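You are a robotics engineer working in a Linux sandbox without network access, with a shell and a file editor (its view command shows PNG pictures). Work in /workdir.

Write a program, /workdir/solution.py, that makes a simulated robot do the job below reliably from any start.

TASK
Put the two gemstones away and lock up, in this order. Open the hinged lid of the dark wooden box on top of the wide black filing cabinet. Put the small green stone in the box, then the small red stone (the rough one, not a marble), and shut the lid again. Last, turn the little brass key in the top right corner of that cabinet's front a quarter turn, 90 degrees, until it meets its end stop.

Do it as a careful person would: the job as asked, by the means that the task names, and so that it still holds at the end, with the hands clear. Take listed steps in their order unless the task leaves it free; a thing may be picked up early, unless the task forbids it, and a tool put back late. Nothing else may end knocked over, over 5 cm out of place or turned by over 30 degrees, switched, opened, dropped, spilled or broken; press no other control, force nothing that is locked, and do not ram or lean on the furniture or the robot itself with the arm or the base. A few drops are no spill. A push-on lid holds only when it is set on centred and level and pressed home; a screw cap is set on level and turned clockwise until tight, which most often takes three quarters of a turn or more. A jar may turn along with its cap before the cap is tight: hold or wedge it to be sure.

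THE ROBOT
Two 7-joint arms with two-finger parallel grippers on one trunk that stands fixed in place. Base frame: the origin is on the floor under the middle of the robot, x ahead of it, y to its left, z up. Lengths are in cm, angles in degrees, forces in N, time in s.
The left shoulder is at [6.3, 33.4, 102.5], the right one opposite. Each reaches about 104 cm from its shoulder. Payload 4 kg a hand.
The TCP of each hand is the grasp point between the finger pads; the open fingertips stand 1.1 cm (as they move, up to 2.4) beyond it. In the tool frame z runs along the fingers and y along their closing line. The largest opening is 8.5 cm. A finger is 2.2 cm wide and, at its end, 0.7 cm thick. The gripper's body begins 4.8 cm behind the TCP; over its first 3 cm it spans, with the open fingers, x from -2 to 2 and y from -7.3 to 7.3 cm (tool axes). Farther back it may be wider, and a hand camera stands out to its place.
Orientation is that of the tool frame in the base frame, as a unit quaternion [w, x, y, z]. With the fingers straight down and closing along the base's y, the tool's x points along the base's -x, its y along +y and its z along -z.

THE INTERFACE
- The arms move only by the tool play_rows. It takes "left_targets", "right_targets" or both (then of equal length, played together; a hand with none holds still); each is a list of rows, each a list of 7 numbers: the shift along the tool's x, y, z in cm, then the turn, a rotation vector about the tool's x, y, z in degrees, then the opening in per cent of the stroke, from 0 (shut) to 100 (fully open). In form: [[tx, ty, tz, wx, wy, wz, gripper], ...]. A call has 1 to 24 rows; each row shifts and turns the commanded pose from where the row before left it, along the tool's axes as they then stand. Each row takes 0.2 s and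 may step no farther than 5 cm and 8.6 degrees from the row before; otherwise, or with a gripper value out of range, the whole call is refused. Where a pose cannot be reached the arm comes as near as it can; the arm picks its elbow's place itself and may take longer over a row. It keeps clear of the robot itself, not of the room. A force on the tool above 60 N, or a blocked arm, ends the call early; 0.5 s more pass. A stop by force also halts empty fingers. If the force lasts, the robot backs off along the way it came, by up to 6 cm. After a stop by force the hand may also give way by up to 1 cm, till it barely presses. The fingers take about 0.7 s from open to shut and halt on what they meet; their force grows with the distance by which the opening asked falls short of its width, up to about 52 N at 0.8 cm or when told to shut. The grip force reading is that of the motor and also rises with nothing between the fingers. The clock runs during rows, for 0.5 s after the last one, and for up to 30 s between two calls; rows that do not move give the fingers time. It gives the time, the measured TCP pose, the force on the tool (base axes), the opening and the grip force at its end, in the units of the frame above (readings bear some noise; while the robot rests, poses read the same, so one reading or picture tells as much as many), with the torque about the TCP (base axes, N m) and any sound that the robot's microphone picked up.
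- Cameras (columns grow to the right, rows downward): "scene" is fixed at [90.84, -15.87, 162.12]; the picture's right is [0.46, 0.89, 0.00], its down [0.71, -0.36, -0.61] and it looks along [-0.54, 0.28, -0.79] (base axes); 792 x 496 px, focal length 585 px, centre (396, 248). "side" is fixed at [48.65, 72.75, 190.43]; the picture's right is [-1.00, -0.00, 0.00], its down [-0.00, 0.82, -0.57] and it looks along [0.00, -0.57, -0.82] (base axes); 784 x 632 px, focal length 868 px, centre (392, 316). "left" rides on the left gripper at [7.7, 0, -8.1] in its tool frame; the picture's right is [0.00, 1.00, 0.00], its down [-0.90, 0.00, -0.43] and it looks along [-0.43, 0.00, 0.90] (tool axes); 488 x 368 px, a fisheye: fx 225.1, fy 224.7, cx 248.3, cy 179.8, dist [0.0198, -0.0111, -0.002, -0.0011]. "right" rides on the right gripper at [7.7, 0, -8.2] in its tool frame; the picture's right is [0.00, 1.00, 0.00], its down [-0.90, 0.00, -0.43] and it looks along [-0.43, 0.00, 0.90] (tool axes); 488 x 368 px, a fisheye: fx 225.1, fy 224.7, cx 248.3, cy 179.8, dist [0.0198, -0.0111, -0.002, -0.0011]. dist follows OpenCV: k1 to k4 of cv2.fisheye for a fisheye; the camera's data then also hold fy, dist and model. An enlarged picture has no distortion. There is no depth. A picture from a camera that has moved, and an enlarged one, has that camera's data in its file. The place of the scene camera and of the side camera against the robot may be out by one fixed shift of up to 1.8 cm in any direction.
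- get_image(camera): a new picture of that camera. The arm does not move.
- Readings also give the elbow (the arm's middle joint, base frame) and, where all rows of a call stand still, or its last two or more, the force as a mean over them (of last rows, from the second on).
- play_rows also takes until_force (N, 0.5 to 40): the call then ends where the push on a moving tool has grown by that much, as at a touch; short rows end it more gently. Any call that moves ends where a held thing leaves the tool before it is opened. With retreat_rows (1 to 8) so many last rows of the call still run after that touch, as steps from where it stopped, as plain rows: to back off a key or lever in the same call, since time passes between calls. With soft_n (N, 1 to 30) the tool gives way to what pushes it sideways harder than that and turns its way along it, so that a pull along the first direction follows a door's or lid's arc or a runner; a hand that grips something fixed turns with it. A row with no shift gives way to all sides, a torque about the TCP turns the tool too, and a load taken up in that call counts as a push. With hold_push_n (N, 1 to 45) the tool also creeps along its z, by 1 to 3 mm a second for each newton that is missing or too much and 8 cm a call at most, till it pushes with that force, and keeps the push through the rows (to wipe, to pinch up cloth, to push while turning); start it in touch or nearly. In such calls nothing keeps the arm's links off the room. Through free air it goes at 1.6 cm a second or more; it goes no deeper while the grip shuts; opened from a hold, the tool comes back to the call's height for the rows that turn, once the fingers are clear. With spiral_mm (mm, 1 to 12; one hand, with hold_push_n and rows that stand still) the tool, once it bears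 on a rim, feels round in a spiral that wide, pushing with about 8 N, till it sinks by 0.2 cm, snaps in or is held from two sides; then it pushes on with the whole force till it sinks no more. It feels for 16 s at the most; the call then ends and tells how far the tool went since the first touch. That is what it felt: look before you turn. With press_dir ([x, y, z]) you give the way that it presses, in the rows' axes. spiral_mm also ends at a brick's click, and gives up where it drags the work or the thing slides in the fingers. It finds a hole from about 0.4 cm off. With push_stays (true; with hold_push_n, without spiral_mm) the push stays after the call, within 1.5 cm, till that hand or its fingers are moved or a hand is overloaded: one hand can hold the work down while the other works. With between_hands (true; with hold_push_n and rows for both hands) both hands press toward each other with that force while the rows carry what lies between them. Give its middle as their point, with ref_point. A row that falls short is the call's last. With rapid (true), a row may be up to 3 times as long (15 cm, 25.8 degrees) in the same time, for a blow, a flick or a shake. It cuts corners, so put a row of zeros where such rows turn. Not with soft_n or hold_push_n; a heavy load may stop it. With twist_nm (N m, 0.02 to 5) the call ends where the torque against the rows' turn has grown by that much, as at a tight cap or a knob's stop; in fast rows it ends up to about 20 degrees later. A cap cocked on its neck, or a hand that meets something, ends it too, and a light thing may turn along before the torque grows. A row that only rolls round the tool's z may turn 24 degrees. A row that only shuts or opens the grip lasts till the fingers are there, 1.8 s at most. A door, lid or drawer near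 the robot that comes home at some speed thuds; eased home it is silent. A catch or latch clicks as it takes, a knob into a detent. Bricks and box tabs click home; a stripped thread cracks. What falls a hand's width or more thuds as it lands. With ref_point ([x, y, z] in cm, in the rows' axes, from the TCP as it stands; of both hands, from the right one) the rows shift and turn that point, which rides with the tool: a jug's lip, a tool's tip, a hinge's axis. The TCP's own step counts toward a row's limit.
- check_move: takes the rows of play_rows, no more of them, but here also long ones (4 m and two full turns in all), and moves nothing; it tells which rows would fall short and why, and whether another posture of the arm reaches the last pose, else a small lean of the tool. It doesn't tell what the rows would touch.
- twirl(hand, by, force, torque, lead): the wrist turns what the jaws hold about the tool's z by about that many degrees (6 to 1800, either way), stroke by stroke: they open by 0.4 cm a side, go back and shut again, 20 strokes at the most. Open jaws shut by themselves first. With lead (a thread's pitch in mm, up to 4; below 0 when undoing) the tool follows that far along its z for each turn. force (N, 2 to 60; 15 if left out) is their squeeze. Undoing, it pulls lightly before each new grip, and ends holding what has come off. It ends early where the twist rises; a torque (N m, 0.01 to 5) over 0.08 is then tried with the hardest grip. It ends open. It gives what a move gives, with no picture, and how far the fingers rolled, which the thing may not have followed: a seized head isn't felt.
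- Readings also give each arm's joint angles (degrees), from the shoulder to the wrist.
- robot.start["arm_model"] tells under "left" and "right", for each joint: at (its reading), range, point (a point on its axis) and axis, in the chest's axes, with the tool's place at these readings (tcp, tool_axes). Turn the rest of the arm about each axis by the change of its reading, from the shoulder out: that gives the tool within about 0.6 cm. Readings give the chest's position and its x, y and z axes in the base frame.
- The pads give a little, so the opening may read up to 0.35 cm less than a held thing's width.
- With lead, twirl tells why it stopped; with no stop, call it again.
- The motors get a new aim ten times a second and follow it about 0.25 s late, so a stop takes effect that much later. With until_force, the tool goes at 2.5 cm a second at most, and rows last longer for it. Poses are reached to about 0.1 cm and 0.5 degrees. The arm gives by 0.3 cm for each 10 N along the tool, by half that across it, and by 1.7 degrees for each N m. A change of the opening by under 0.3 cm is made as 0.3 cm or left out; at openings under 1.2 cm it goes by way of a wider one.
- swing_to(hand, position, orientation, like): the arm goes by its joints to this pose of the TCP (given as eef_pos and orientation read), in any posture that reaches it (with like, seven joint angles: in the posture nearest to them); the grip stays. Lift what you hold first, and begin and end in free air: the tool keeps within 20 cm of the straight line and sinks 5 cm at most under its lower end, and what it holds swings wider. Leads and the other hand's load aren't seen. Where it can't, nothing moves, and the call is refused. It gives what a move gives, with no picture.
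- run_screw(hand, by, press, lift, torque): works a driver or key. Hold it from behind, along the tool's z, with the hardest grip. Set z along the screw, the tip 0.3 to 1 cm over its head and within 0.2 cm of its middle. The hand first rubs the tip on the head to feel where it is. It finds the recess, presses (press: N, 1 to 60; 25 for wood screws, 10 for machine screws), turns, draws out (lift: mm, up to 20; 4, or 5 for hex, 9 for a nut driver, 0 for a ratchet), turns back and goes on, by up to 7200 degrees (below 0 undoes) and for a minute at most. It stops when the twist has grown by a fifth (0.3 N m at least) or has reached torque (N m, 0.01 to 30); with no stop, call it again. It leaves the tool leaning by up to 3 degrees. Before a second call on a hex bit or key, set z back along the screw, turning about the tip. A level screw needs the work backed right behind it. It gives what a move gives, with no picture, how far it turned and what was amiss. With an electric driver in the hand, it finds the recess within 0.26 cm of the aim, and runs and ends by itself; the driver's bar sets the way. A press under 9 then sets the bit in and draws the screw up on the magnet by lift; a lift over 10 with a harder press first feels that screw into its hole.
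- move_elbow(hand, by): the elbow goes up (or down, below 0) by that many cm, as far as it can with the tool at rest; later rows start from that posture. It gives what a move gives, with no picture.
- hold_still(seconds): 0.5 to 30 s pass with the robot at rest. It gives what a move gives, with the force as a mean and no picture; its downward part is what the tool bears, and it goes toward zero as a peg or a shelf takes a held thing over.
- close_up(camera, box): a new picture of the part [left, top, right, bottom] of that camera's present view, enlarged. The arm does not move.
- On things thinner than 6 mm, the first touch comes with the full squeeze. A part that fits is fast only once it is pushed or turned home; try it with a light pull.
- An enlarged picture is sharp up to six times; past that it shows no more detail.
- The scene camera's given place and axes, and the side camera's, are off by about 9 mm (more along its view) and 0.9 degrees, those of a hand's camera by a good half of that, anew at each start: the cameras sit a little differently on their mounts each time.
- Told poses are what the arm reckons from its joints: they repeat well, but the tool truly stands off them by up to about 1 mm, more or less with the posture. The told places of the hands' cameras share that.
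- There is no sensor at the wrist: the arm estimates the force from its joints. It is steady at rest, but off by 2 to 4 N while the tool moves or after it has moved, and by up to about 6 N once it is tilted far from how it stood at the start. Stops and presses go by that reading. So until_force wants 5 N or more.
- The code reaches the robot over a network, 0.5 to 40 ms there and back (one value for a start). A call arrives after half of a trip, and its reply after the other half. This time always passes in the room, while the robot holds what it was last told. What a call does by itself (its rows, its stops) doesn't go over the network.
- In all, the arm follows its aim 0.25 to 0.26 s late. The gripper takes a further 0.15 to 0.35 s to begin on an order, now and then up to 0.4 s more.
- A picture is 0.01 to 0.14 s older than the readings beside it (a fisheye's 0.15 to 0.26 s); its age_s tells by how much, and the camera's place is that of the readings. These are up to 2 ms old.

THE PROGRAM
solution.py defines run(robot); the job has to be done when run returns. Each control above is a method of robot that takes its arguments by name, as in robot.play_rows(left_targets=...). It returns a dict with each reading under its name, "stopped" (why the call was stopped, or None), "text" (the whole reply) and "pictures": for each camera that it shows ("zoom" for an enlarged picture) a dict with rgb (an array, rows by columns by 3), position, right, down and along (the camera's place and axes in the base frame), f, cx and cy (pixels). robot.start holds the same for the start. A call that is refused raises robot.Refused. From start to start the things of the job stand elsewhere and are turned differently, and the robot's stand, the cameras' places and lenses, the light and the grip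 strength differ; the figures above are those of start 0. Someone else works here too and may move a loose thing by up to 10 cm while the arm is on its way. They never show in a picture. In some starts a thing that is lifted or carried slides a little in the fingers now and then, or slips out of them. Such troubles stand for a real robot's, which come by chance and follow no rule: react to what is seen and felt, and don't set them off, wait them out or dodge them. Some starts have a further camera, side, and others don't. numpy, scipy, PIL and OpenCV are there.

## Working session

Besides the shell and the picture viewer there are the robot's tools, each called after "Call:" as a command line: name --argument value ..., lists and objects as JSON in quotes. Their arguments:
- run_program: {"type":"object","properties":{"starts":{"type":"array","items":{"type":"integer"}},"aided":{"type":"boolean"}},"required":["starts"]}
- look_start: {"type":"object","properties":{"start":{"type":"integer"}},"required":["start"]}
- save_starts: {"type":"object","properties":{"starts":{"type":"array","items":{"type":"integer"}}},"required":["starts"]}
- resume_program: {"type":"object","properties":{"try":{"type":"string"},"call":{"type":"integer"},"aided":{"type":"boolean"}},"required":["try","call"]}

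Start 0 reads:
time_s: 0.0
left_eef_pos: [33.72, 16.54, 119.46]
left_orientation: [-0.001, 0.0, 1.0, 0.0]
left_contact_force: [0.0, 0.0, 0.0]
left_wrist_torque: [0.0, 0.0, 0.0]
left_finger_gap: 8.52
left_gripper_force: 0.1
left_joint angles: [35.0, 1.8, 4.8, 77.4, -0.2, 100.9, 149.8]
left_elbow: [7.38, 32.71, 144.5]
right_eef_pos: [34.72, -14.48, 118.12]
right_orientation: [0.0, 0.0, 1.0, 0.0]
right_contact_force: [0.0, 0.0, 0.0]
right_wrist_torque: [0.0, 0.0, 0.0]
right_finger_gap: 8.52
right_gripper_force: 0.1
right_joint angles: [31.4, 4.2, -1.3, 77.3, 0.1, 98.5, 147.3]
right_elbow: [8.9, -31.8, 144.42]
chest position: [0.02, 0.01, 102.48]
chest axes: [[1.0, 0.0, 0.0], [0.0, 1.0, 0.0], [0.0, 0.0, 1.0]]
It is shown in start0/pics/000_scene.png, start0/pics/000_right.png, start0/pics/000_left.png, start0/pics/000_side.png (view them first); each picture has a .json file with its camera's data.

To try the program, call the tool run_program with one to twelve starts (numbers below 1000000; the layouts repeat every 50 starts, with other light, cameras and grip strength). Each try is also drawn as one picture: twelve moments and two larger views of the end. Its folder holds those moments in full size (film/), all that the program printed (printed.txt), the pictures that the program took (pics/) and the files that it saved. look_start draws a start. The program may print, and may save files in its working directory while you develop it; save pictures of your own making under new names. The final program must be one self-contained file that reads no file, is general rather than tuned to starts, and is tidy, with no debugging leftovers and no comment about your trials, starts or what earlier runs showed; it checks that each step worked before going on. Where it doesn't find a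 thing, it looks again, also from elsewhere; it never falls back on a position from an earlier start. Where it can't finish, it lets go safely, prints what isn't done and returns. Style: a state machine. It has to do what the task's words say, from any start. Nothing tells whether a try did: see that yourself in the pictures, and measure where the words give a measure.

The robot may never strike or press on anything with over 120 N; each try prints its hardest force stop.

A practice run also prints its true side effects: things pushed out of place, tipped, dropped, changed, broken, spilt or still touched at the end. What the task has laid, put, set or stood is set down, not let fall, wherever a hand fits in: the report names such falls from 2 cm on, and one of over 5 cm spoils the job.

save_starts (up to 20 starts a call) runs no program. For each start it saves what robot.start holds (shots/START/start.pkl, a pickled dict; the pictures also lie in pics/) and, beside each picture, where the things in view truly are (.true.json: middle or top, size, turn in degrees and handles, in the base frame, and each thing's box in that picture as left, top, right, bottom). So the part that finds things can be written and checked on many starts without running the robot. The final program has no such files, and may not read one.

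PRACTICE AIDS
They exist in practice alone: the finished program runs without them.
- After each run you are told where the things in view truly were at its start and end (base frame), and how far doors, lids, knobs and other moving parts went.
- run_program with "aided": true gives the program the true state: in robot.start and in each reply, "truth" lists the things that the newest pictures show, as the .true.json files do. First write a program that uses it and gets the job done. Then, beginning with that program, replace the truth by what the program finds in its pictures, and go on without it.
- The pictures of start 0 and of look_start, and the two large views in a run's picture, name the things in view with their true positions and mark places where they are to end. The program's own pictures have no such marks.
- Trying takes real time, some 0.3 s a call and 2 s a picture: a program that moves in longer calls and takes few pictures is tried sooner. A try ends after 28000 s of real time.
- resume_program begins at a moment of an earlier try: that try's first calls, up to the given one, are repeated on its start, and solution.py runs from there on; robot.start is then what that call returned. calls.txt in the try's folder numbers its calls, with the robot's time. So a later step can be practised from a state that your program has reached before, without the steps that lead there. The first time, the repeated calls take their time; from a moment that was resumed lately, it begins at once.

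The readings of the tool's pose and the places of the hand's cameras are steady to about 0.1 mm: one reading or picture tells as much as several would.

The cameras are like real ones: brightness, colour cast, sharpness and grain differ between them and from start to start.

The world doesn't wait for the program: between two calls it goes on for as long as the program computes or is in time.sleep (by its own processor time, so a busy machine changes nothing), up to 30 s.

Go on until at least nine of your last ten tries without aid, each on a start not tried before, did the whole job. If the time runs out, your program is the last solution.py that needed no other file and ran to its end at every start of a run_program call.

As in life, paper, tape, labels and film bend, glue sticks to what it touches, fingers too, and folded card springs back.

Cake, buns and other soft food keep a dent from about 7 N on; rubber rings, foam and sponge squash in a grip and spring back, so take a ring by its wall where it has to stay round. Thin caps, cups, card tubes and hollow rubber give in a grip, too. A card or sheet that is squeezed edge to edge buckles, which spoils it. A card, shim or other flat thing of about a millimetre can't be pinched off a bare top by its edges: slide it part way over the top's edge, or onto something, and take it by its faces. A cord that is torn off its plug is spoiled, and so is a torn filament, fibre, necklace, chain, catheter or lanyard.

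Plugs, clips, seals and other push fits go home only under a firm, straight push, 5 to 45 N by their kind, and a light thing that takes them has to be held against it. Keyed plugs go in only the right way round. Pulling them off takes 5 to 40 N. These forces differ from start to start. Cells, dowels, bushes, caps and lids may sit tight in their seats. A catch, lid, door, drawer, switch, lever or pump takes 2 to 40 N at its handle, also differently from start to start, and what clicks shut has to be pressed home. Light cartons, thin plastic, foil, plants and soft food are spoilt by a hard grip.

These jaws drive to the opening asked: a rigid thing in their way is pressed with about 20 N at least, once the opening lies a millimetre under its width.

```bash
cd /workdir; ls -laR . | head -50; nproc; free -g; python3 -c "import cv2, numpy, scipy; print(cv2.__version__, numpy.__version__, scipy.__version__)"; pip list 2>/dev/null
```

```text
.:
total 16
drwxr-xr-x  4 agent agent 4096 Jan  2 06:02 .
drwxr-xr-x 22 root  root  4096 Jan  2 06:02 ..
drwxr-xr-x  2 agent agent 4096 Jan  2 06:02 pics
drwxr-xr-x  3 agent agent 4096 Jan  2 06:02 start0

./pics:
total 8
drwxr-xr-x 2 agent agent 4096 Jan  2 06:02 .
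drwxr-xr-x 4 agent agent 4096 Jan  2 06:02 ..

./start0:
total 12
drwxr-xr-x 3 agent agent 4096 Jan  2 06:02 .
drwxr-xr-x 4 agent agent 4096 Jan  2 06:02 ..
drwxr-xr-x 2 agent agent 4096 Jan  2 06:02 pics

./start0/pics:
total 1652
drwxr-xr-x 2 agent agent   4096 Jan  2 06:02 .
drwxr-xr-x 3 agent agent   4096 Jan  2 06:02 ..
-rw-r--r-- 1 agent agent    266 Jan  1  1970 000_left.json
-rw-r--r-- 1 agent agent 265729 Jan  1  1970 000_left.png
-rw-r--r-- 1 agent agent    265 Jan  1  1970 000_right.json
-rw-r--r-- 1 agent agent 253773 Jan  1  1970 000_right.png
-rw-r--r-- 1 agent agent    195 Jan  1  1970 000_scene.json
-rw-r--r-- 1 agent agent 567742 Jan  1  1970 000_scene.png
-rw-r--r-- 1 agent agent    192 Jan  1  1970 000_side.json
-rw-r--r-- 1 agent agent 577219 Jan  1  1970 000_side.png
2
               total        used        free      shared  buff/cache   available
Mem:               3           0           3           0           0           3
Swap:              0           0           0
4.12.0 2.3.5 1.16.1
```

View /workdir/start0/pics/000_scene.png

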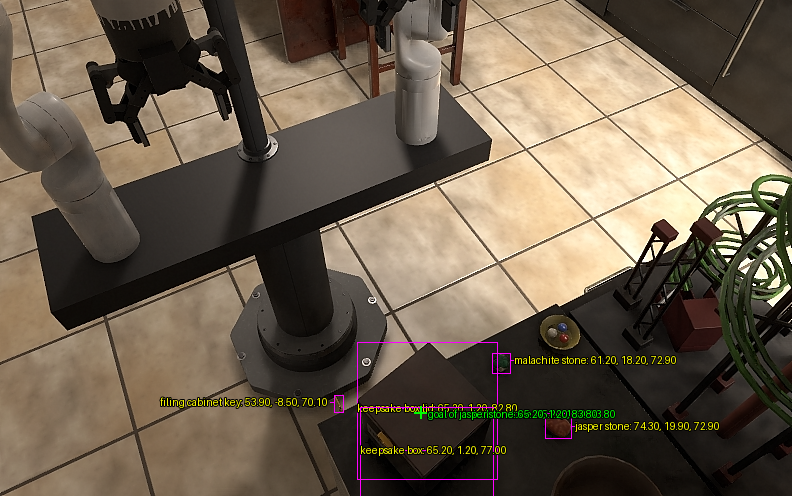

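View /workdir/start0/pics/000_side.png

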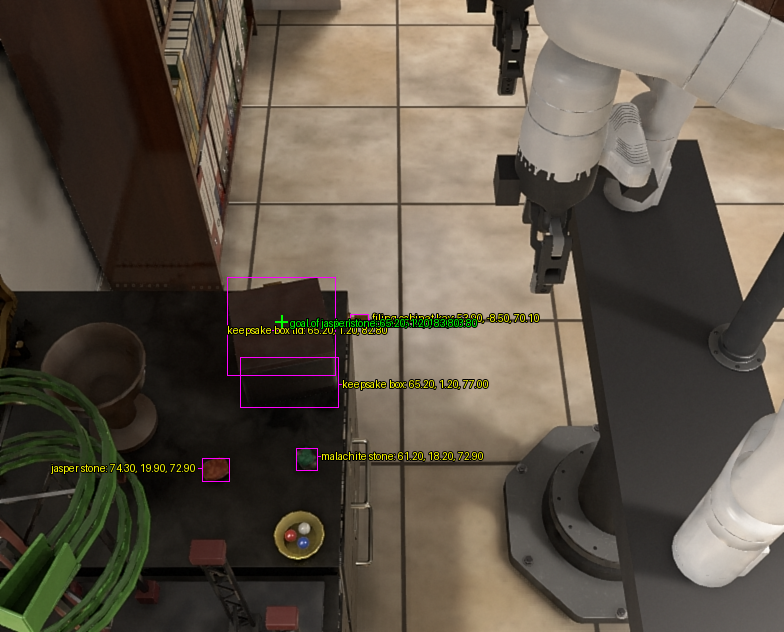

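View /workdir/start0/pics/000_left.png

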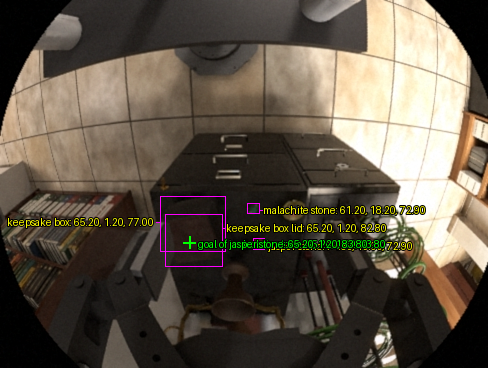

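View /workdir/start0/pics/000_right.png

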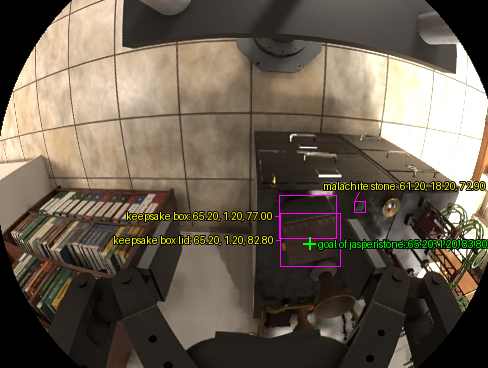

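Call:
save_starts --starts '[0,1,2,3,4,5,6,7,8,9,10,11,12,13,14,15,16,17,18,19]'

```text
shots/0: start.pkl, pics/000_scene.true.json, pics/000_right.true.json, pics/000_left.true.json, pics/000_side.true.json
shots/1: start.pkl, pics/000_scene.true.json, pics/000_right.true.json, pics/000_left.true.json, pics/000_side.true.json
shots/2: start.pkl, pics/000_scene.true.json, pics/000_right.true.json, pics/000_left.true.json, pics/000_side.true.json
shots/3: start.pkl, pics/000_scene.true.json, pics/000_right.true.json, pics/000_left.true.json, pics/000_side.true.json
shots/4: start.pkl, pics/000_scene.true.json, pics/000_right.true.json, pics/000_left.true.json, pics/000_side.true.json
shots/5: start.pkl, pics/000_scene.true.json, pics/000_right.true.json, pics/000_left.true.json, pics/000_side.true.json
shots/6: start.pkl, pics/000_scene.true.json, pics/000_right.true.json, pics/000_left.true.json, pics/000_side.true.json
shots/7: start.pkl, pics/000_scene.true.json, pics/000_right.true.json, pics/000_left.true.json, pics/000_side.true.json
shots/8: start.pkl, pics/000_scene.true.json, pics/000_right.true.json, pics/000_left.true.json, pics/000_side.true.json
shots/9: start.pkl, pics/000_scene.true.json, pics/000_right.true.json, pics/000_left.true.json, pics/000_side.true.json
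shots/10: start.pkl, pics/000_scene.true.json, pics/000_right.true.json, pics/000_left.true.json, pics/000_side.true.json
shots/11: start.pkl, pics/000_scene.true.json, pics/000_right.true.json, pics/000_left.true.json, pics/000_side.true.json
shots/12: start.pkl, pics/000_scene.true.json, pics/000_right.true.json, pics/000_left.true.json, pics/000_side.true.json
shots/13: start.pkl, pics/000_scene.true.json, pics/000_right.true.json, pics/000_left.true.json, pics/000_side.true.json
shots/14: start.pkl, pics/000_scene.true.json, pics/000_right.true.json, pics/000_left.true.json, pics/000_side.true.json
shots/15: start.pkl, pics/000_scene.true.json, pics/000_right.true.json, pics/000_left.true.json, pics/000_side.true.json
shots/16: start.pkl, pics/000_scene.true.json, pics/000_right.true.json, pics/000_left.true.json, pics/000_side.true.json
shots/17: start.pkl, pics/000_scene.true.json, pics/000_right.true.json, pics/000_left.true.json, pics/000_side.true.json
shots/18: start.pkl, pics/000_scene.true.json, pics/000_right.true.json, pics/000_left.true.json, pics/000_side.true.json
shots/19: start.pkl, pics/000_scene.true.json, pics/000_right.true.json, pics/000_left.true.json, pics/000_side.true.json
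```

```bash
cd /workdir; cat start0/pics/*.json
```

```text
{"position": [26.09, 16.66, 127.55], "right": [-0.0003, 1.0, 0.0008], "down": [0.904, -0.0, 0.4276], "along": [0.4276, 0.0007, -0.904], "f": 225.1, "cx": 248.3, "cy": 179.8, "fy": 224.7, "dist": [0.0198, -0.0111, -0.002, -0.0011], "model": "fisheye", "age_s": 0.203}{"position": [27.14, -14.5, 126.4], "right": [-0.0002, 1.0, 0.0005], "down": [0.9034, 0.0, 0.4288], "along": [0.4288, 0.0006, -0.9034], "f": 225.1, "cx": 248.3, "cy": 179.8, "fy": 224.7, "dist": [0.0198, -0.0111, -0.002, -0.0011], "model": "fisheye", "age_s": 0.16}{"position": [90.84, -15.87, 162.12], "right": [0.4564, 0.8898, 0.0], "down": [0.7059, -0.362, -0.6088], "along": [-0.5417, 0.2778, -0.7933], "f": 585.1, "cx": 396.0, "cy": 248.0, "age_s": 0.095}{"position": [48.65, 72.75, 190.43], "right": [-1.0, -0.0027, 0.0], "down": [-0.0022, 0.823, -0.5681], "along": [0.0015, -0.5681, -0.823], "f": 868.2, "cx": 392.0, "cy": 316.0, "age_s": 0.107}
```

```bash
cd /workdir; ls shots/0 shots/0/pics; cat shots/0/pics/000_scene.true.json; echo; cat shots/0/pics/000_right.true.json; echo; python3 -c "
import pickle
s=pickle.load(open('shots/0/start.pkl','rb'))
for k,v in s.items():
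    if k=='pictures':
        for c,p in v.items():
            print(c,{a:(b if a!='rgb' else b.shape) for a,b in p.items()})
    else: print(k,v)
"
```

```text
shots/0:
pics
start.pkl

shots/0/pics:
000_left.json
000_left.png
000_left.true.json
000_right.json
000_right.png
000_right.true.json
000_scene.json
000_scene.png
000_scene.true.json
000_side.json
000_side.png
000_side.true.json
{"time_s": 0.0, "things": [{"name": "keepsake box lid", "centre": [65.2, 1.2, 82.8], "handles": [[66.9, -6.3, 82.5]], "moves": "turns", "axis": [-0.97, -0.22, 0.0], "pivot": [63.6, 8.0, 82.1], "now": -0.0, "shut_open": [0.0, 100.0], "box": [357, 342, 497, 479]}, {"name": "malachite stone", "centre": [61.2, 18.2, 72.9], "size": [3.5, 2.7, 1.9], "yaw": -66.0, "tilt": 0, "foot_top_z": [72.0, 73.9], "box": [492, 353, 510, 373]}, {"name": "keepsake box", "centre": [65.2, 1.2, 77.0], "size": [14.0, 14.0, 10.0], "yaw": 13.0, "tilt": 0, "foot_top_z": [72.0, 82.0], "box": [360, 407, 493, 496]}, {"name": "jasper stone", "centre": [74.3, 19.9, 72.9], "size": [4.0, 3.1, 1.8], "yaw": 22.0, "tilt": 0, "foot_top_z": [72.0, 73.8], "box": [545, 413, 571, 438]}, {"name": "filing cabinet key", "centre": [53.9, -8.5, 70.1], "handles": [[53.5, -8.5, 70.1]], "moves": "turns", "axis": [1.0, 0.0, 0.0], "pivot": [55.5, -8.5, 70.1], "now": -0.0, "shut_open": [0.0, 90.0], "box": [334, 395, 343, 412]}]}
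{"time_s": 0.0, "things": [{"name": "keepsake box lid", "centre": [65.2, 1.2, 82.8], "handles": [[66.9, -6.3, 82.5]], "moves": "turns", "axis": [-0.97, -0.22, 0.0], "pivot": [63.6, 8.0, 82.1], "now": -0.0, "shut_open": [0.0, 100.0], "box": [280, 213, 340, 266]}, {"name": "malachite stone", "centre": [61.2, 18.2, 72.9], "size": [3.5, 2.7, 1.9], "yaw": -66.0, "tilt": 0, "foot_top_z": [72.0, 73.9], "box": [354, 201, 365, 212]}, {"name": "keepsake box", "centre": [65.2, 1.2, 77.0], "size": [14.0, 14.0, 10.0], "yaw": 13.0, "tilt": 0, "foot_top_z": [72.0, 82.0], "box": [279, 195, 336, 238]}, {"name": "jasper stone", "centre": [74.3, 19.9, 72.9], "size": [4.0, 3.1, 1.8], "yaw": 22.0, "tilt": 0, "foot_top_z": [72.0, 73.8]}, {"name": "filing cabinet key", "centre": [53.9, -8.5, 70.1], "handles": [[53.5, -8.5, 70.1]], "moves": "turns", "axis": [1.0, 0.0, 0.0], "pivot": [55.5, -8.5, 70.1], "now": -0.0, "shut_open": [0.0, 90.0]}]}
stopped None
text time_s: 0.0
left_eef_pos: [33.72, 16.54, 119.46]
left_orientation: [-0.001, 0.0, 1.0, 0.0]
left_contact_force: [0.0, 0.0, 0.0]
left_wrist_torque: [0.0, 0.0, 0.0]
left_finger_gap: 8.52
left_gripper_force: 0.1
left_joint angles: [35.0, 1.8, 4.8, 77.4, -0.2, 100.9, 149.8]
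left_elbow: [7.38, 32.71, 144.5]
right_eef_pos: [34.72, -14.48, 118.12]
right_orientation: [0.0, 0.0, 1.0, 0.0]
right_contact_force: [0.0, 0.0, 0.0]
right_wrist_torque: [0.0, 0.0, 0.0]
right_finger_gap: 8.52
right_gripper_force: 0.1
right_joint angles: [31.4, 4.2, -1.3, 77.3, 0.1, 98.5, 147.3]
right_elbow: [8.9, -31.8, 144.42]
chest position: [0.02, 0.01, 102.48]
chest axes: [[1.0, 0.0, 0.0], [0.0, 1.0, 0.0], [0.0, 0.0, 1.0]]
time_s 0.0
left_eef_pos [33.72, 16.54, 119.46]
left_orientation [-0.001, 0.0, 1.0, 0.0]
left_contact_force [0.0, 0.0, 0.0]
left_wrist_torque [0.0, 0.0, 0.0]
left_finger_gap 8.52
left_gripper_force 0.1
left_joint angles [35.0, 1.8, 4.8, 77.4, -0.2, 100.9, 149.8]
left_elbow [7.38, 32.71, 144.5]
right_eef_pos [34.72, -14.48, 118.12]
right_orientation [0.0, 0.0, 1.0, 0.0]
right_contact_force [0.0, 0.0, 0.0]
right_wrist_torque [0.0, 0.0, 0.0]
right_finger_gap 8.52
right_gripper_force 0.1
right_joint angles [31.4, 4.2, -1.3, 77.3, 0.1, 98.5, 147.3]
right_elbow [8.9, -31.8, 144.42]
chest position [0.02, 0.01, 102.48]
chest axes [[1.0, 0.0, 0.0], [0.0, 1.0, 0.0], [0.0, 0.0, 1.0]]
scene {'position': array([ 90.84, -15.87, 162.12]), 'right': array([0.4564, 0.8898, 0.    ]), 'down': array([ 0.7059, -0.362 , -0.6088]), 'along': array([-0.5417,  0.2778, -0.7933]), 'f': 585.1, 'cx': 396.0, 'cy': 248.0, 'age_s': 0.095, 'rgb': (496, 792, 3)}
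right {'position': array([ 27.14, -14.5 , 126.4 ]), 'right': array([-2.e-04,  1.e+00,  5.e-04]), 'down': array([0.9034, 0.    , 0.4288]), 'along': array([ 4.288e-01,  6.000e-04, -9.034e-01]), 'f': 225.1, 'cx': 248.3, 'cy': 179.8, 'fy': 224.7, 'dist': array([ 0.0198, -0.0111, -0.002 , -0.0011]), 'model': 'fisheye', 'age_s': 0.16, 'rgb': (368, 488, 3)}
left {'position': array([ 26.09,  16.66, 127.55]), 'right': array([-3.e-04,  1.e+00,  8.e-04]), 'down': array([ 0.904 , -0.    ,  0.4276]), 'along': array([ 4.276e-01,  7.000e-04, -9.040e-01]), 'f': 225.1, 'cx': 248.3, 'cy': 179.8, 'fy': 224.7, 'dist': array([ 0.0198, -0.0111, -0.002 , -0.0011]), 'model': 'fisheye', 'age_s': 0.203, 'rgb': (368, 488, 3)}
side {'position': array([ 48.65,  72.75, 190.43]), 'right': array([-1.    , -0.0027,  0.    ]), 'down': array([-0.0022,  0.823 , -0.5681]), 'along': array([ 0.0015, -0.5681, -0.823 ]), 'f': 868.2, 'cx': 392.0, 'cy': 316.0, 'age_s': 0.107, 'rgb': (632, 784, 3)}
arm_model {'left': {'at': [34.99, 1.81, 4.78, 77.42, -0.18, 100.86, 149.79], 'range': [[-175.0, 175.0], [-126.0, 126.0], [-175.0, 175.0], [2.0, 145.0], [-175.0, 175.0], [-117.0, 117.0], [-175.0, 175.0]], 'point': [[6.0, 33.0, -12.84], [6.31, 33.44, 0.0], [7.22, 33.58, 21.03], [7.44, 32.65, 42.05], [24.81, 21.79, 45.95], [33.79, 16.53, 47.93], [33.76, 16.52, 31.18]], 'axis': [[0.0, 0.0, -1.0], [0.5734, 0.8192, 0.0], [0.0258, -0.0181, 0.9995], [0.5032, 0.8642, 0.0026], [0.8487, -0.4947, 0.187], [0.5037, 0.8639, -0.0004], [-0.0015, 0.0004, -1.0]], 'slides': [False, False, False, False, False, False, False], 'tcp': [33.74, 16.53, 16.98], 'tool_axes': [[-1.0, 0.0006, 0.0015], [0.0006, 1.0, 0.0004], [-0.0015, 0.0004, -1.0]]}, 'right': {'at': [31.41, 4.24, -1.32, 77.3, 0.09, 98.46, 147.27], 'range': [[-175.0, 175.0], [-126.0,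 126.0], [-175.0, 175.0], [2.0, 145.0], [-175.0, 175.0], [-117.0, 117.0], [-175.0, 175.0]], 'point': [[6.0, -33.0, -12.84], [6.28, -33.46, 0.0], [7.94, -33.19, 20.98], [8.93, -31.84, 41.96], [25.93, -20.17, 45.03], [34.73, -14.49, 46.58], [34.72, -14.47, 29.84]], 'axis': [[0.0, 0.0, 1.0], [-0.5212, 0.8535, 0.0], [-0.0632, -0.0386, -0.9973], [-0.5406, 0.8413, 0.0017], [-0.8323, -0.5346, -0.147], [-0.5404, 0.8414, 0.0002], [0.0003, 0.0, 1.0]], 'slides': [False, False, False, False, False, False, False], 'tcp': [34.72, -14.47, 15.63], 'tool_axes': [[-1.0, 0.0004, 0.0003], [0.0004, 1.0, 0.0], [-0.0003, 0.0, -1.0]]}}
```

Call:
save_starts --starts '[20,21,22,23,24,25,26,27,28,29,30,31,32,33,34,35,36,37,38,39]'

```text
shots/20: start.pkl, pics/000_scene.true.json, pics/000_right.true.json, pics/000_left.true.json, pics/000_side.true.json
shots/21: start.pkl, pics/000_scene.true.json, pics/000_right.true.json, pics/000_left.true.json, pics/000_side.true.json
shots/22: start.pkl, pics/000_scene.true.json, pics/000_right.true.json, pics/000_left.true.json, pics/000_side.true.json
shots/23: start.pkl, pics/000_scene.true.json, pics/000_right.true.json, pics/000_left.true.json, pics/000_side.true.json
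shots/24: start.pkl, pics/000_scene.true.json, pics/000_right.true.json, pics/000_left.true.json, pics/000_side.true.json
shots/25: start.pkl, pics/000_scene.true.json, pics/000_right.true.json, pics/000_left.true.json, pics/000_side.true.json
shots/26: start.pkl, pics/000_scene.true.json, pics/000_right.true.json, pics/000_left.true.json, pics/000_side.true.json
shots/27: start.pkl, pics/000_scene.true.json, pics/000_right.true.json, pics/000_left.true.json, pics/000_side.true.json
shots/28: start.pkl, pics/000_scene.true.json, pics/000_right.true.json, pics/000_left.true.json, pics/000_side.true.json
shots/29: start.pkl, pics/000_scene.true.json, pics/000_right.true.json, pics/000_left.true.json, pics/000_side.true.json
shots/30: start.pkl, pics/000_scene.true.json, pics/000_right.true.json, pics/000_left.true.json, pics/000_side.true.json
shots/31: start.pkl, pics/000_scene.true.json, pics/000_right.true.json, pics/000_left.true.json, pics/000_side.true.json
shots/32: start.pkl, pics/000_scene.true.json, pics/000_right.true.json, pics/000_left.true.json, pics/000_side.true.json
shots/33: start.pkl, pics/000_scene.true.json, pics/000_right.true.json, pics/000_left.true.json, pics/000_side.true.json
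shots/34: start.pkl, pics/000_scene.true.json, pics/000_right.true.json, pics/000_left.true.json, pics/000_side.true.json
shots/35: start.pkl, pics/000_scene.true.json, pics/000_right.true.json, pics/000_left.true.json, pics/000_side.true.json
shots/36: start.pkl, pics/000_scene.true.json, pics/000_right.true.json, pics/000_left.true.json, pics/000_side.true.json
shots/37: start.pkl, pics/000_scene.true.json, pics/000_right.true.json, pics/000_left.true.json, pics/000_side.true.json
shots/38: start.pkl, pics/000_scene.true.json, pics/000_right.true.json, pics/000_left.true.json, pics/000_side.true.json
shots/39: start.pkl, pics/000_scene.true.json, pics/000_right.true.json, pics/000_left.true.json, pics/000_side.true.json
```

```bash
cd /workdir; mkdir -p tools; cat > tools/summ.py <<'E'
import pickle,json,glob,os,sys,numpy as np
ids=sorted(int(os.path.basename(d)) for d in glob.glob('shots/*'))
for i in ids:
    s=pickle.load(open(f'shots/{i}/start.pkl','rb'))
    T={}
    for f in glob.glob(f'shots/{i}/pics/*.true.json'):
        for t in json.load(open(f))['things']: T[t['name']]=t
    b=T.get('keepsake box',{});l=T.get('keepsake box lid',{});k=T.get('filing cabinet key',{})
    g=T.get('malachite stone',{});r=T.get('jasper stone',{})
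    print(i,'side' in s['pictures'],'box',b.get('centre'),b.get('size'),b.get('yaw'),'h',l.get('handles'),'piv',l.get('pivot'),l.get('shut_open'),'key',k.get('pivot'),k.get('axis'),k.get('shut_open'),'G',g.get('centre'),g.get('size'),g.get('yaw'),'R',r.get('centre'),r.get('size'),r.get('yaw'), [n for n in T if n not in ('keepsake box','keepsake box lid','filing cabinet key','malachite stone','jasper stone')])
E
python3 tools/summ.py
```

```text
0 True box [65.2, 1.2, 77.0] [14.0, 14.0, 10.0] 13.0 h [[66.9, -6.3, 82.5]] piv [63.6, 8.0, 82.1] [0.0, 100.0] key [55.5, -8.5, 70.1] [1.0, 0.0, 0.0] [0.0, 90.0] G [61.2, 18.2, 72.9] [3.5, 2.7, 1.9] -66.0 R [74.3, 19.9, 72.9] [4.0, 3.1, 1.8] 22.0 []
1 True box [80.4, -10.3, 77.0] [14.0, 14.0, 10.0] -161.0 h [[77.9, -3.0, 82.5]] piv [82.7, -16.9, 82.1] [0.0, 100.0] key [50.5, -13.5, 70.1] [1.0, 0.0, 0.0] [0.0, 90.0] G [63.7, 5.2, 72.9] [3.5, 2.7, 1.9] 6.0 R [69.0, 17.4, 72.9] [4.0, 3.1, 1.8] -118.0 ['marble', 'small dish']
2 True box [57.1, -5.4, 77.0] [14.0, 14.0, 10.0] -178.0 h [[56.9, 2.3, 82.5]] piv [57.3, -12.4, 82.1] [0.0, 100.0] key [50.5, -13.5, 70.1] [1.0, 0.0, 0.0] [0.0, 90.0] G [57.2, 4.6, 72.9] [3.5, 2.7, 1.9] 2.0 R [69.3, -1.7, 72.9] [4.0, 3.1, 1.8] 0.0 []
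3 True box [90.3, -10.8, 77.0] [14.0, 14.0, 10.0] -124.0 h [[83.9, -6.5, 82.5]] piv [96.1, -14.7, 82.1] [0.0, 100.0] key [55.5, -13.5, 70.1] [1.0, 0.0, 0.0] [0.0, 90.0] G [60.5, 0.5, 72.9] [3.5, 2.7, 1.9] 66.0 R [69.5, -3.7, 72.9] [4.0, 3.1, 1.8] -73.0 []
4 True box [63.8, -11.7, 77.0] [14.0, 14.0, 10.0] -81.0 h [[56.2, -12.9, 82.5]] piv [70.7, -10.6, 82.1] [0.0, 100.0] key [55.5, -13.5, 70.1] [1.0, 0.0, 0.0] [0.0, 90.0] G [71.2, 1.9, 72.9] [3.5, 2.7, 1.9] -2.0 R [76.7, 18.3, 72.9] [4.0, 3.1, 1.8] 107.0 []
5 True box [90.7, -10.4, 77.0] [14.0, 14.0, 10.0] 172.0 h [[91.8, -2.8, 82.5]] piv [89.7, -17.3, 82.1] [0.0, 100.0] key [50.5, -13.5, 70.1] [1.0, 0.0, 0.0] [0.0, 90.0] G [65.7, 10.7, 72.9] [3.5, 2.7, 1.9] 22.0 R [58.4, 2.6, 72.9] [4.0, 3.1, 1.8] 46.0 []
6 True box [66.4, 1.0, 77.0] [14.0, 14.0, 10.0] 83.0 h [[74.0, 0.1, 82.5]] piv [59.4, 1.8, 82.1] [0.0, 100.0] key [50.5, -8.5, 70.1] [1.0, 0.0, 0.0] [0.0, 90.0] G [52.4, 3.1, 72.9] [3.5, 2.7, 1.9] 118.0 R [63.9, 16.4, 72.9] [4.0, 3.1, 1.8] 151.0 []
7 True box [81.2, -16.1, 77.0] [14.0, 14.0, 10.0] -26.0 h [[77.8, -23.0, 82.5]] piv [84.3, -9.8, 82.1] [0.0, 100.0] key [50.5, -18.5, 70.1] [1.0, 0.0, 0.0] [0.0, 90.0] G [58.7, -9.9, 72.9] [3.5, 2.7, 1.9] -30.0 R [56.3, -3.8, 72.9] [4.0, 3.1, 1.8] 113.0 ['marble', 'small dish']
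8 True box [76.2, -10.1, 77.0] [14.0, 14.0, 10.0] 88.0 h [[83.9, -10.4, 82.5]] piv [69.2, -9.8, 82.1] [0.0, 100.0] key [60.5, -13.5, 70.1] [1.0, 0.0, 0.0] [0.0, 90.0] G [79.3, 4.9, 72.9] [3.5, 2.7, 1.9] -114.0 R [81.4, 11.7, 72.9] [4.0, 3.1, 1.8] -46.0 ['marble', 'small dish']
9 True box [66.3, -5.2, 77.0] [14.0, 14.0, 10.0] 119.0 h [[73.1, -1.5, 82.5]] piv [60.2, -8.6, 82.1] [0.0, 100.0] key [55.5, -13.5, 70.1] [1.0, 0.0, 0.0] [0.0, 90.0] G [59.8, 8.3, 72.9] [3.5, 2.7, 1.9] -175.0 R [72.9, 18.2, 72.9] [4.0, 3.1, 1.8] -90.0 ['marble', 'small dish']
10 True box [78.7, -6.9, 77.0] [14.0, 14.0, 10.0] -94.0 h [[71.0, -6.4, 82.5]] piv [85.7, -7.4, 82.1] [0.0, 100.0] key [60.5, -8.5, 70.1] [1.0, 0.0, 0.0] [0.0, 90.0] G [66.9, 15.2, 72.9] [3.5, 2.7, 1.9] 8.0 R [67.1, -4.4, 72.9] [4.0, 3.1, 1.8] 72.0 []
11 True box [67.6, -6.1, 77.0] [14.0, 14.0, 10.0] 10.0 h [[68.9, -13.7, 82.5]] piv [66.4, 0.8, 82.1] [0.0, 100.0] key [60.5, -8.5, 70.1] [1.0, 0.0, 0.0] [0.0, 90.0] G [75.4, 14.6, 72.9] [3.5, 2.7, 1.9] -8.0 R [64.1, 22.8, 72.9] [4.0, 3.1, 1.8] -90.0 []
12 True box [75.5, -6.5, 77.0] [14.0, 14.0, 10.0] -174.0 h [[74.7, 1.2, 82.5]] piv [76.2, -13.5, 82.1] [0.0, 100.0] key [55.5, -8.5, 70.1] [1.0, 0.0, 0.0] [0.0, 90.0] G [58.3, -6.5, 72.9] [3.5, 2.7, 1.9] 144.0 R [76.4, 17.9, 72.9] [4.0, 3.1, 1.8] 101.0 ['marble', 'small dish']
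13 True box [77.9, -10.8, 77.0] [14.0, 14.0, 10.0] -29.0 h [[74.2, -17.5, 82.5]] piv [81.3, -4.7, 82.1] [0.0, 100.0] key [50.5, -13.5, 70.1] [1.0, 0.0, 0.0] [0.0, 90.0] G [56.7, 12.8, 72.9] [3.5, 2.7, 1.9] 59.0 R [57.9, -2.9, 72.9] [4.0, 3.1, 1.8] -175.0 ['marble', 'small dish']
14 True box [85.6, -10.0, 77.0] [14.0, 14.0, 10.0] 96.0 h [[93.3, -9.2, 82.5]] piv [78.6, -10.7, 82.1] [0.0, 100.0] key [55.5, -13.5, 70.1] [1.0, 0.0, 0.0] [0.0, 90.0] G [57.8, 9.5, 72.9] [3.5, 2.7, 1.9] 6.0 R [62.8, 6.7, 72.9] [4.0, 3.1, 1.8] -82.0 []
15 True box [62.0, -0.9, 77.0] [14.0, 14.0, 10.0] 2.0 h [[62.2, -8.6, 82.5]] piv [61.8, 6.1, 82.1] [0.0, 100.0] key [55.5, -8.5, 70.1] [1.0, 0.0, 0.0] [0.0, 90.0] G [70.0, 19.9, 72.9] [3.5, 2.7, 1.9] -62.0 R [61.7, 18.5, 72.9] [4.0, 3.1, 1.8] 85.0 ['marble']
16 True box [66.4, -5.6, 77.0] [14.0, 14.0, 10.0] -110.0 h [[59.2, -3.0, 82.5]] piv [73.0, -8.0, 82.1] [0.0, 100.0] key [55.5, -8.5, 70.1] [1.0, 0.0, 0.0] [0.0, 90.0] G [75.3, 25.7, 72.9] [3.5, 2.7, 1.9] 110.0 R [73.1, 7.4, 72.9] [4.0, 3.1, 1.8] 41.0 []
17 True box [77.0, -6.2, 77.0] [14.0, 14.0, 10.0] 94.0 h [[84.7, -5.7, 82.5]] piv [70.0, -6.6, 82.1] [0.0, 100.0] key [60.5, -13.5, 70.1] [1.0, 0.0, 0.0] [0.0, 90.0] G [65.3, 16.4, 72.9] [3.5, 2.7, 1.9] -114.0 R [64.4, 4.0, 72.9] [4.0, 3.1, 1.8] -63.0 ['marble', 'small dish']
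18 True box [87.3, -10.5, 77.0] [14.0, 14.0, 10.0] -178.0 h [[87.1, -2.8, 82.5]] piv [87.5, -17.5, 82.1] [0.0, 100.0] key [50.5, -13.5, 70.1] [1.0, 0.0, 0.0] [0.0, 90.0] G [68.3, -1.8, 72.9] [3.5, 2.7, 1.9] -71.0 R [70.9, 12.8, 72.9] [4.0, 3.1, 1.8] -174.0 []
19 True box [64.1, -11.5, 77.0] [14.0, 14.0, 10.0] 62.0 h [[70.9, -15.1, 82.5]] piv [57.9, -8.2, 82.1] [0.0, 100.0] key [55.5, -18.5, 70.1] [1.0, 0.0, 0.0] [0.0, 90.0] G [61.4, 10.5, 72.9] [3.5, 2.7, 1.9] 42.0 R [91.9, 13.7, 72.9] [4.0, 3.1, 1.8] 8.0 []
20 True box [71.8, -8.7, 77.0] [14.0, 14.0, 10.0] 54.0 h [[78.1, -13.2, 82.5]] piv [66.1, -4.6, 82.1] [0.0, 100.0] key [60.5, -18.5, 70.1] [1.0, 0.0, 0.0] [0.0, 90.0] G [69.3, 10.4, 72.9] [3.5, 2.7, 1.9] 116.0 R [84.6, 14.0, 72.9] [4.0, 3.1, 1.8] 178.0 ['marble', 'small dish']
21 True box [66.3, -10.3, 77.0] [14.0, 14.0, 10.0] 89.0 h [[74.0, -10.4, 82.5]] piv [59.3, -10.2, 82.1] [0.0, 100.0] key [60.5, -13.5, 70.1] [1.0, 0.0, 0.0] [0.0, 90.0] G [65.9, 6.2, 72.9] [3.5, 2.7, 1.9] 48.0 R [86.9, 20.3, 72.9] [4.0, 3.1, 1.8] -119.0 ['marble', 'small dish']
22 True box [68.1, -6.6, 77.0] [14.0, 14.0, 10.0] 122.0 h [[74.6, -2.5, 82.5]] piv [62.2, -10.3, 82.1] [0.0, 100.0] key [55.5, -13.5, 70.1] [1.0, 0.0, 0.0] [0.0, 90.0] G [58.4, 17.8, 72.9] [3.5, 2.7, 1.9] -131.0 R [83.2, -4.4, 72.9] [4.0, 3.1, 1.8] -56.0 []
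23 True box [68.4, 0.2, 77.0] [14.0, 14.0, 10.0] 89.0 h [[76.1, 0.1, 82.5]] piv [61.4, 0.3, 82.1] [0.0, 100.0] key [50.5, -13.5, 70.1] [1.0, 0.0, 0.0] [0.0, 90.0] G [61.5, 16.6, 72.9] [3.5, 2.7, 1.9] 25.0 R [57.5, 10.4, 72.9] [4.0, 3.1, 1.8] -123.0 ['marble', 'small dish']
24 True box [66.9, -11.5, 77.0] [14.0, 14.0, 10.0] 82.0 h [[74.5, -12.6, 82.5]] piv [60.0, -10.5, 82.1] [0.0, 100.0] key [55.5, -13.5, 70.1] [1.0, 0.0, 0.0] [0.0, 90.0] G [59.6, 1.8, 72.9] [3.5, 2.7, 1.9] -27.0 R [79.2, 18.0, 72.9] [4.0, 3.1, 1.8] -18.0 []
25 True box [83.6, -10.3, 77.0] [14.0, 14.0, 10.0] -74.0 h [[76.2, -12.5, 82.5]] piv [90.3, -8.3, 82.1] [0.0, 100.0] key [60.5, -13.5, 70.1] [1.0, 0.0, 0.0] [0.0, 90.0] G [67.1, 13.6, 72.9] [3.5, 2.7, 1.9] 36.0 R [82.3, 13.6, 72.9] [4.0, 3.1, 1.8] -42.0 []
26 True box [81.9, -9.5, 77.0] [14.0, 14.0, 10.0] 91.0 h [[89.6, -9.4, 82.5]] piv [74.9, -9.6, 82.1] [0.0, 100.0] key [55.5, -13.5, 70.1] [1.0, 0.0, 0.0] [0.0, 90.0] G [59.8, -1.1, 72.9] [3.5, 2.7, 1.9] -12.0 R [69.9, 14.0, 72.9] [4.0, 3.1, 1.8] -49.0 []
27 True box [76.3, -5.7, 77.0] [14.0, 14.0, 10.0] 1.0 h [[76.4, -13.4, 82.5]] piv [76.2, 1.3, 82.1] [0.0, 100.0] key [55.5, -8.5, 70.1] [1.0, 0.0, 0.0] [0.0, 90.0] G [66.8, 21.9, 72.9] [3.5, 2.7, 1.9] -175.0 R [61.1, 12.6, 72.9] [4.0, 3.1, 1.8] -56.0 ['marble']
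28 True box [82.6, -16.8, 77.0] [14.0, 14.0, 10.0] 172.0 h [[83.7, -9.2, 82.5]] piv [81.6, -23.7, 82.1] [0.0, 100.0] key [55.5, -18.5, 70.1] [1.0, 0.0, 0.0] [0.0, 90.0] G [61.8, -3.2, 72.9] [3.5, 2.7, 1.9] 30.0 R [88.8, 15.0, 72.9] [4.0, 3.1, 1.8] -102.0 ['marble', 'small dish']
29 True box [69.0, -9.9, 77.0] [14.0, 14.0, 10.0] -141.0 h [[64.1, -3.9, 82.5]] piv [73.4, -15.3, 82.1] [0.0, 100.0] key [55.5, -13.5, 70.1] [1.0, 0.0, 0.0] [0.0, 90.0] G [64.6, 3.8, 72.9] [3.5, 2.7, 1.9] -56.0 R [71.2, 16.9, 72.9] [4.0, 3.1, 1.8] 95.0 []
30 True box [81.1, -10.9, 77.0] [14.0, 14.0, 10.0] -88.0 h [[73.4, -11.1, 82.5]] piv [88.1, -10.7, 82.1] [0.0, 100.0] key [50.5, -13.5, 70.1] [1.0, 0.0, 0.0] [0.0, 90.0] G [61.1, -14.7, 72.9] [3.5, 2.7, 1.9] -28.0 R [59.3, -7.9, 72.9] [4.0, 3.1, 1.8] -155.0 []
31 True box [73.5, -10.0, 77.0] [14.0, 14.0, 10.0] -108.0 h [[66.2, -7.7, 82.5]] piv [80.2, -12.1, 82.1] [0.0, 100.0] key [55.5, -13.5, 70.1] [1.0, 0.0, 0.0] [0.0, 90.0] G [66.4, 11.5, 72.9] [3.5, 2.7, 1.9] -57.0 R [71.7, 5.4, 72.9] [4.0, 3.1, 1.8] 163.0 ['marble', 'small dish']
32 True box [69.2, -15.5, 77.0] [14.0, 14.0, 10.0] -27.0 h [[65.7, -22.4, 82.5]] piv [72.4, -9.3, 82.1] [0.0, 100.0] key [50.5, -18.5, 70.1] [1.0, 0.0, 0.0] [0.0, 90.0] G [54.5, -6.4, 72.9] [3.5, 2.7, 1.9] 83.0 R [89.1, 15.2, 72.9] [4.0, 3.1, 1.8] 69.0 []
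33 True box [66.5, -9.0, 77.0] [14.0, 14.0, 10.0] 41.0 h [[71.5, -14.9, 82.5]] piv [62.0, -3.7, 82.1] [0.0, 100.0] key [55.5, -13.5, 70.1] [1.0, 0.0, 0.0] [0.0, 90.0] G [81.3, -5.3, 72.9] [3.5, 2.7, 1.9] 58.0 R [75.5, 18.4, 72.9] [4.0, 3.1, 1.8] 128.0 ['marble']
34 True box [58.7, -1.7, 77.0] [14.0, 14.0, 10.0] 148.0 h [[62.8, 4.8, 82.5]] piv [55.0, -7.6, 82.1] [0.0, 100.0] key [50.5, -8.5, 70.1] [1.0, 0.0, 0.0] [0.0, 90.0] G [61.5, 20.2, 72.9] [3.5, 2.7, 1.9] 116.0 R [69.7, 12.8, 72.9] [4.0, 3.1, 1.8] -38.0 ['marble', 'small dish']
35 True box [86.0, -12.0, 77.0] [14.0, 14.0, 10.0] 175.0 h [[86.7, -4.3, 82.5]] piv [85.4, -19.0, 82.1] [0.0, 100.0] key [50.5, -13.5, 70.1] [1.0, 0.0, 0.0] [0.0, 90.0] G [70.4, 20.2, 72.9] [3.5, 2.7, 1.9] 179.0 R [74.4, -7.5, 72.9] [4.0, 3.1, 1.8] -154.0 []
36 True box [77.2, 2.2, 77.0] [14.0, 14.0, 10.0] -4.0 h [[76.7, -5.5, 82.5]] piv [77.6, 9.2, 82.1] [0.0, 100.0] key [60.5, -13.5, 70.1] [1.0, 0.0, 0.0] [0.0, 90.0] G [63.3, 17.4, 72.9] [3.5, 2.7, 1.9] 137.0 R [77.4, 19.1, 72.9] [4.0, 3.1, 1.8] -145.0 []
37 True box [74.0, -11.0, 77.0] [14.0, 14.0, 10.0] 133.0 h [[79.6, -5.7, 82.5]] piv [68.9, -15.8, 82.1] [0.0, 100.0] key [50.5, -13.5, 70.1] [1.0, 0.0, 0.0] [0.0, 90.0] G [54.8, 12.3, 72.9] [3.5, 2.7, 1.9] -48.0 R [70.1, 9.2, 72.9] [4.0, 3.1, 1.8] 136.0 ['marble', 'small dish']
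38 True box [79.3, -15.6, 77.0] [14.0, 14.0, 10.0] -150.0 h [[75.5, -8.9, 82.5]] piv [82.8, -21.7, 82.1] [0.0, 100.0] key [55.5, -18.5, 70.1] [1.0, 0.0, 0.0] [0.0, 90.0] G [62.4, -9.3, 72.9] [3.5, 2.7, 1.9] 112.0 R [63.9, 6.7, 72.9] [4.0, 3.1, 1.8] -44.0 []
39 True box [79.2, -10.1, 77.0] [14.0, 14.0, 10.0] -19.0 h [[76.7, -17.4, 82.5]] piv [81.5, -3.5, 82.1] [0.0, 100.0] key [55.5, -13.5, 70.1] [1.0, 0.0, 0.0] [0.0, 90.0] G [77.5, 8.6, 72.9] [3.5, 2.7, 1.9] -140.0 R [60.4, -0.5, 72.9] [4.0, 3.1, 1.8] -66.0 []
```

```bash
cd /workdir; mkdir -p view; cat > tools/mont.py <<'E'
import sys,cv2,numpy as np
def montage(ims,cols,out,labels=None,scale=1.0):
    ims=[cv2.resize(i,None,fx=scale,fy=scale,interpolation=cv2.INTER_AREA if scale<1 else cv2.INTER_CUBIC) for i in ims]
    h=max(i.shape[0] for i in ims);w=max(i.shape[1] for i in ims)
    rows=(len(ims)+cols-1)//cols
    M=np.zeros((rows*h,cols*w,3),np.uint8)
    for k,i in enumerate(ims):
        r,c=divmod(k,cols);M[r*h:r*h+i.shape[0],c*w:c*w+i.shape[1]]=i
        if labels: cv2.putText(M,str(labels[k]),(c*w+4,r*h+16),0,0.55,(0,255,255),2)
    cv2.imwrite(out,M)
def gam(i,g=0.6): return (255*(i/255.)**g).astype(np.uint8)
if __name__=='__main__':
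    out=sys.argv[1];cols=int(sys.argv[2]);sc=float(sys.argv[3]);g=float(sys.argv[4]);fs=sys.argv[5:]
    montage([gam(cv2.imread(f),g) for f in fs],cols,out,[f.replace('/pics','')[-22:-4] for f in fs],sc)
E
python3 tools/mont.py view/m1.png 3 0.8 0.7 shots/{1,2,3,4,5,6,7,8,9}/pics/000_scene.png
python3 tools/mont.py view/m2.png 3 0.75 0.7 shots/{1,2,3,4,5,6}/pics/000_side.png
python3 tools/mont.py view/m3.png 3 1 0.7 shots/{1,2,3,4,5,6,7,8,9}/pics/000_right.png
```

```text
(no output)
```

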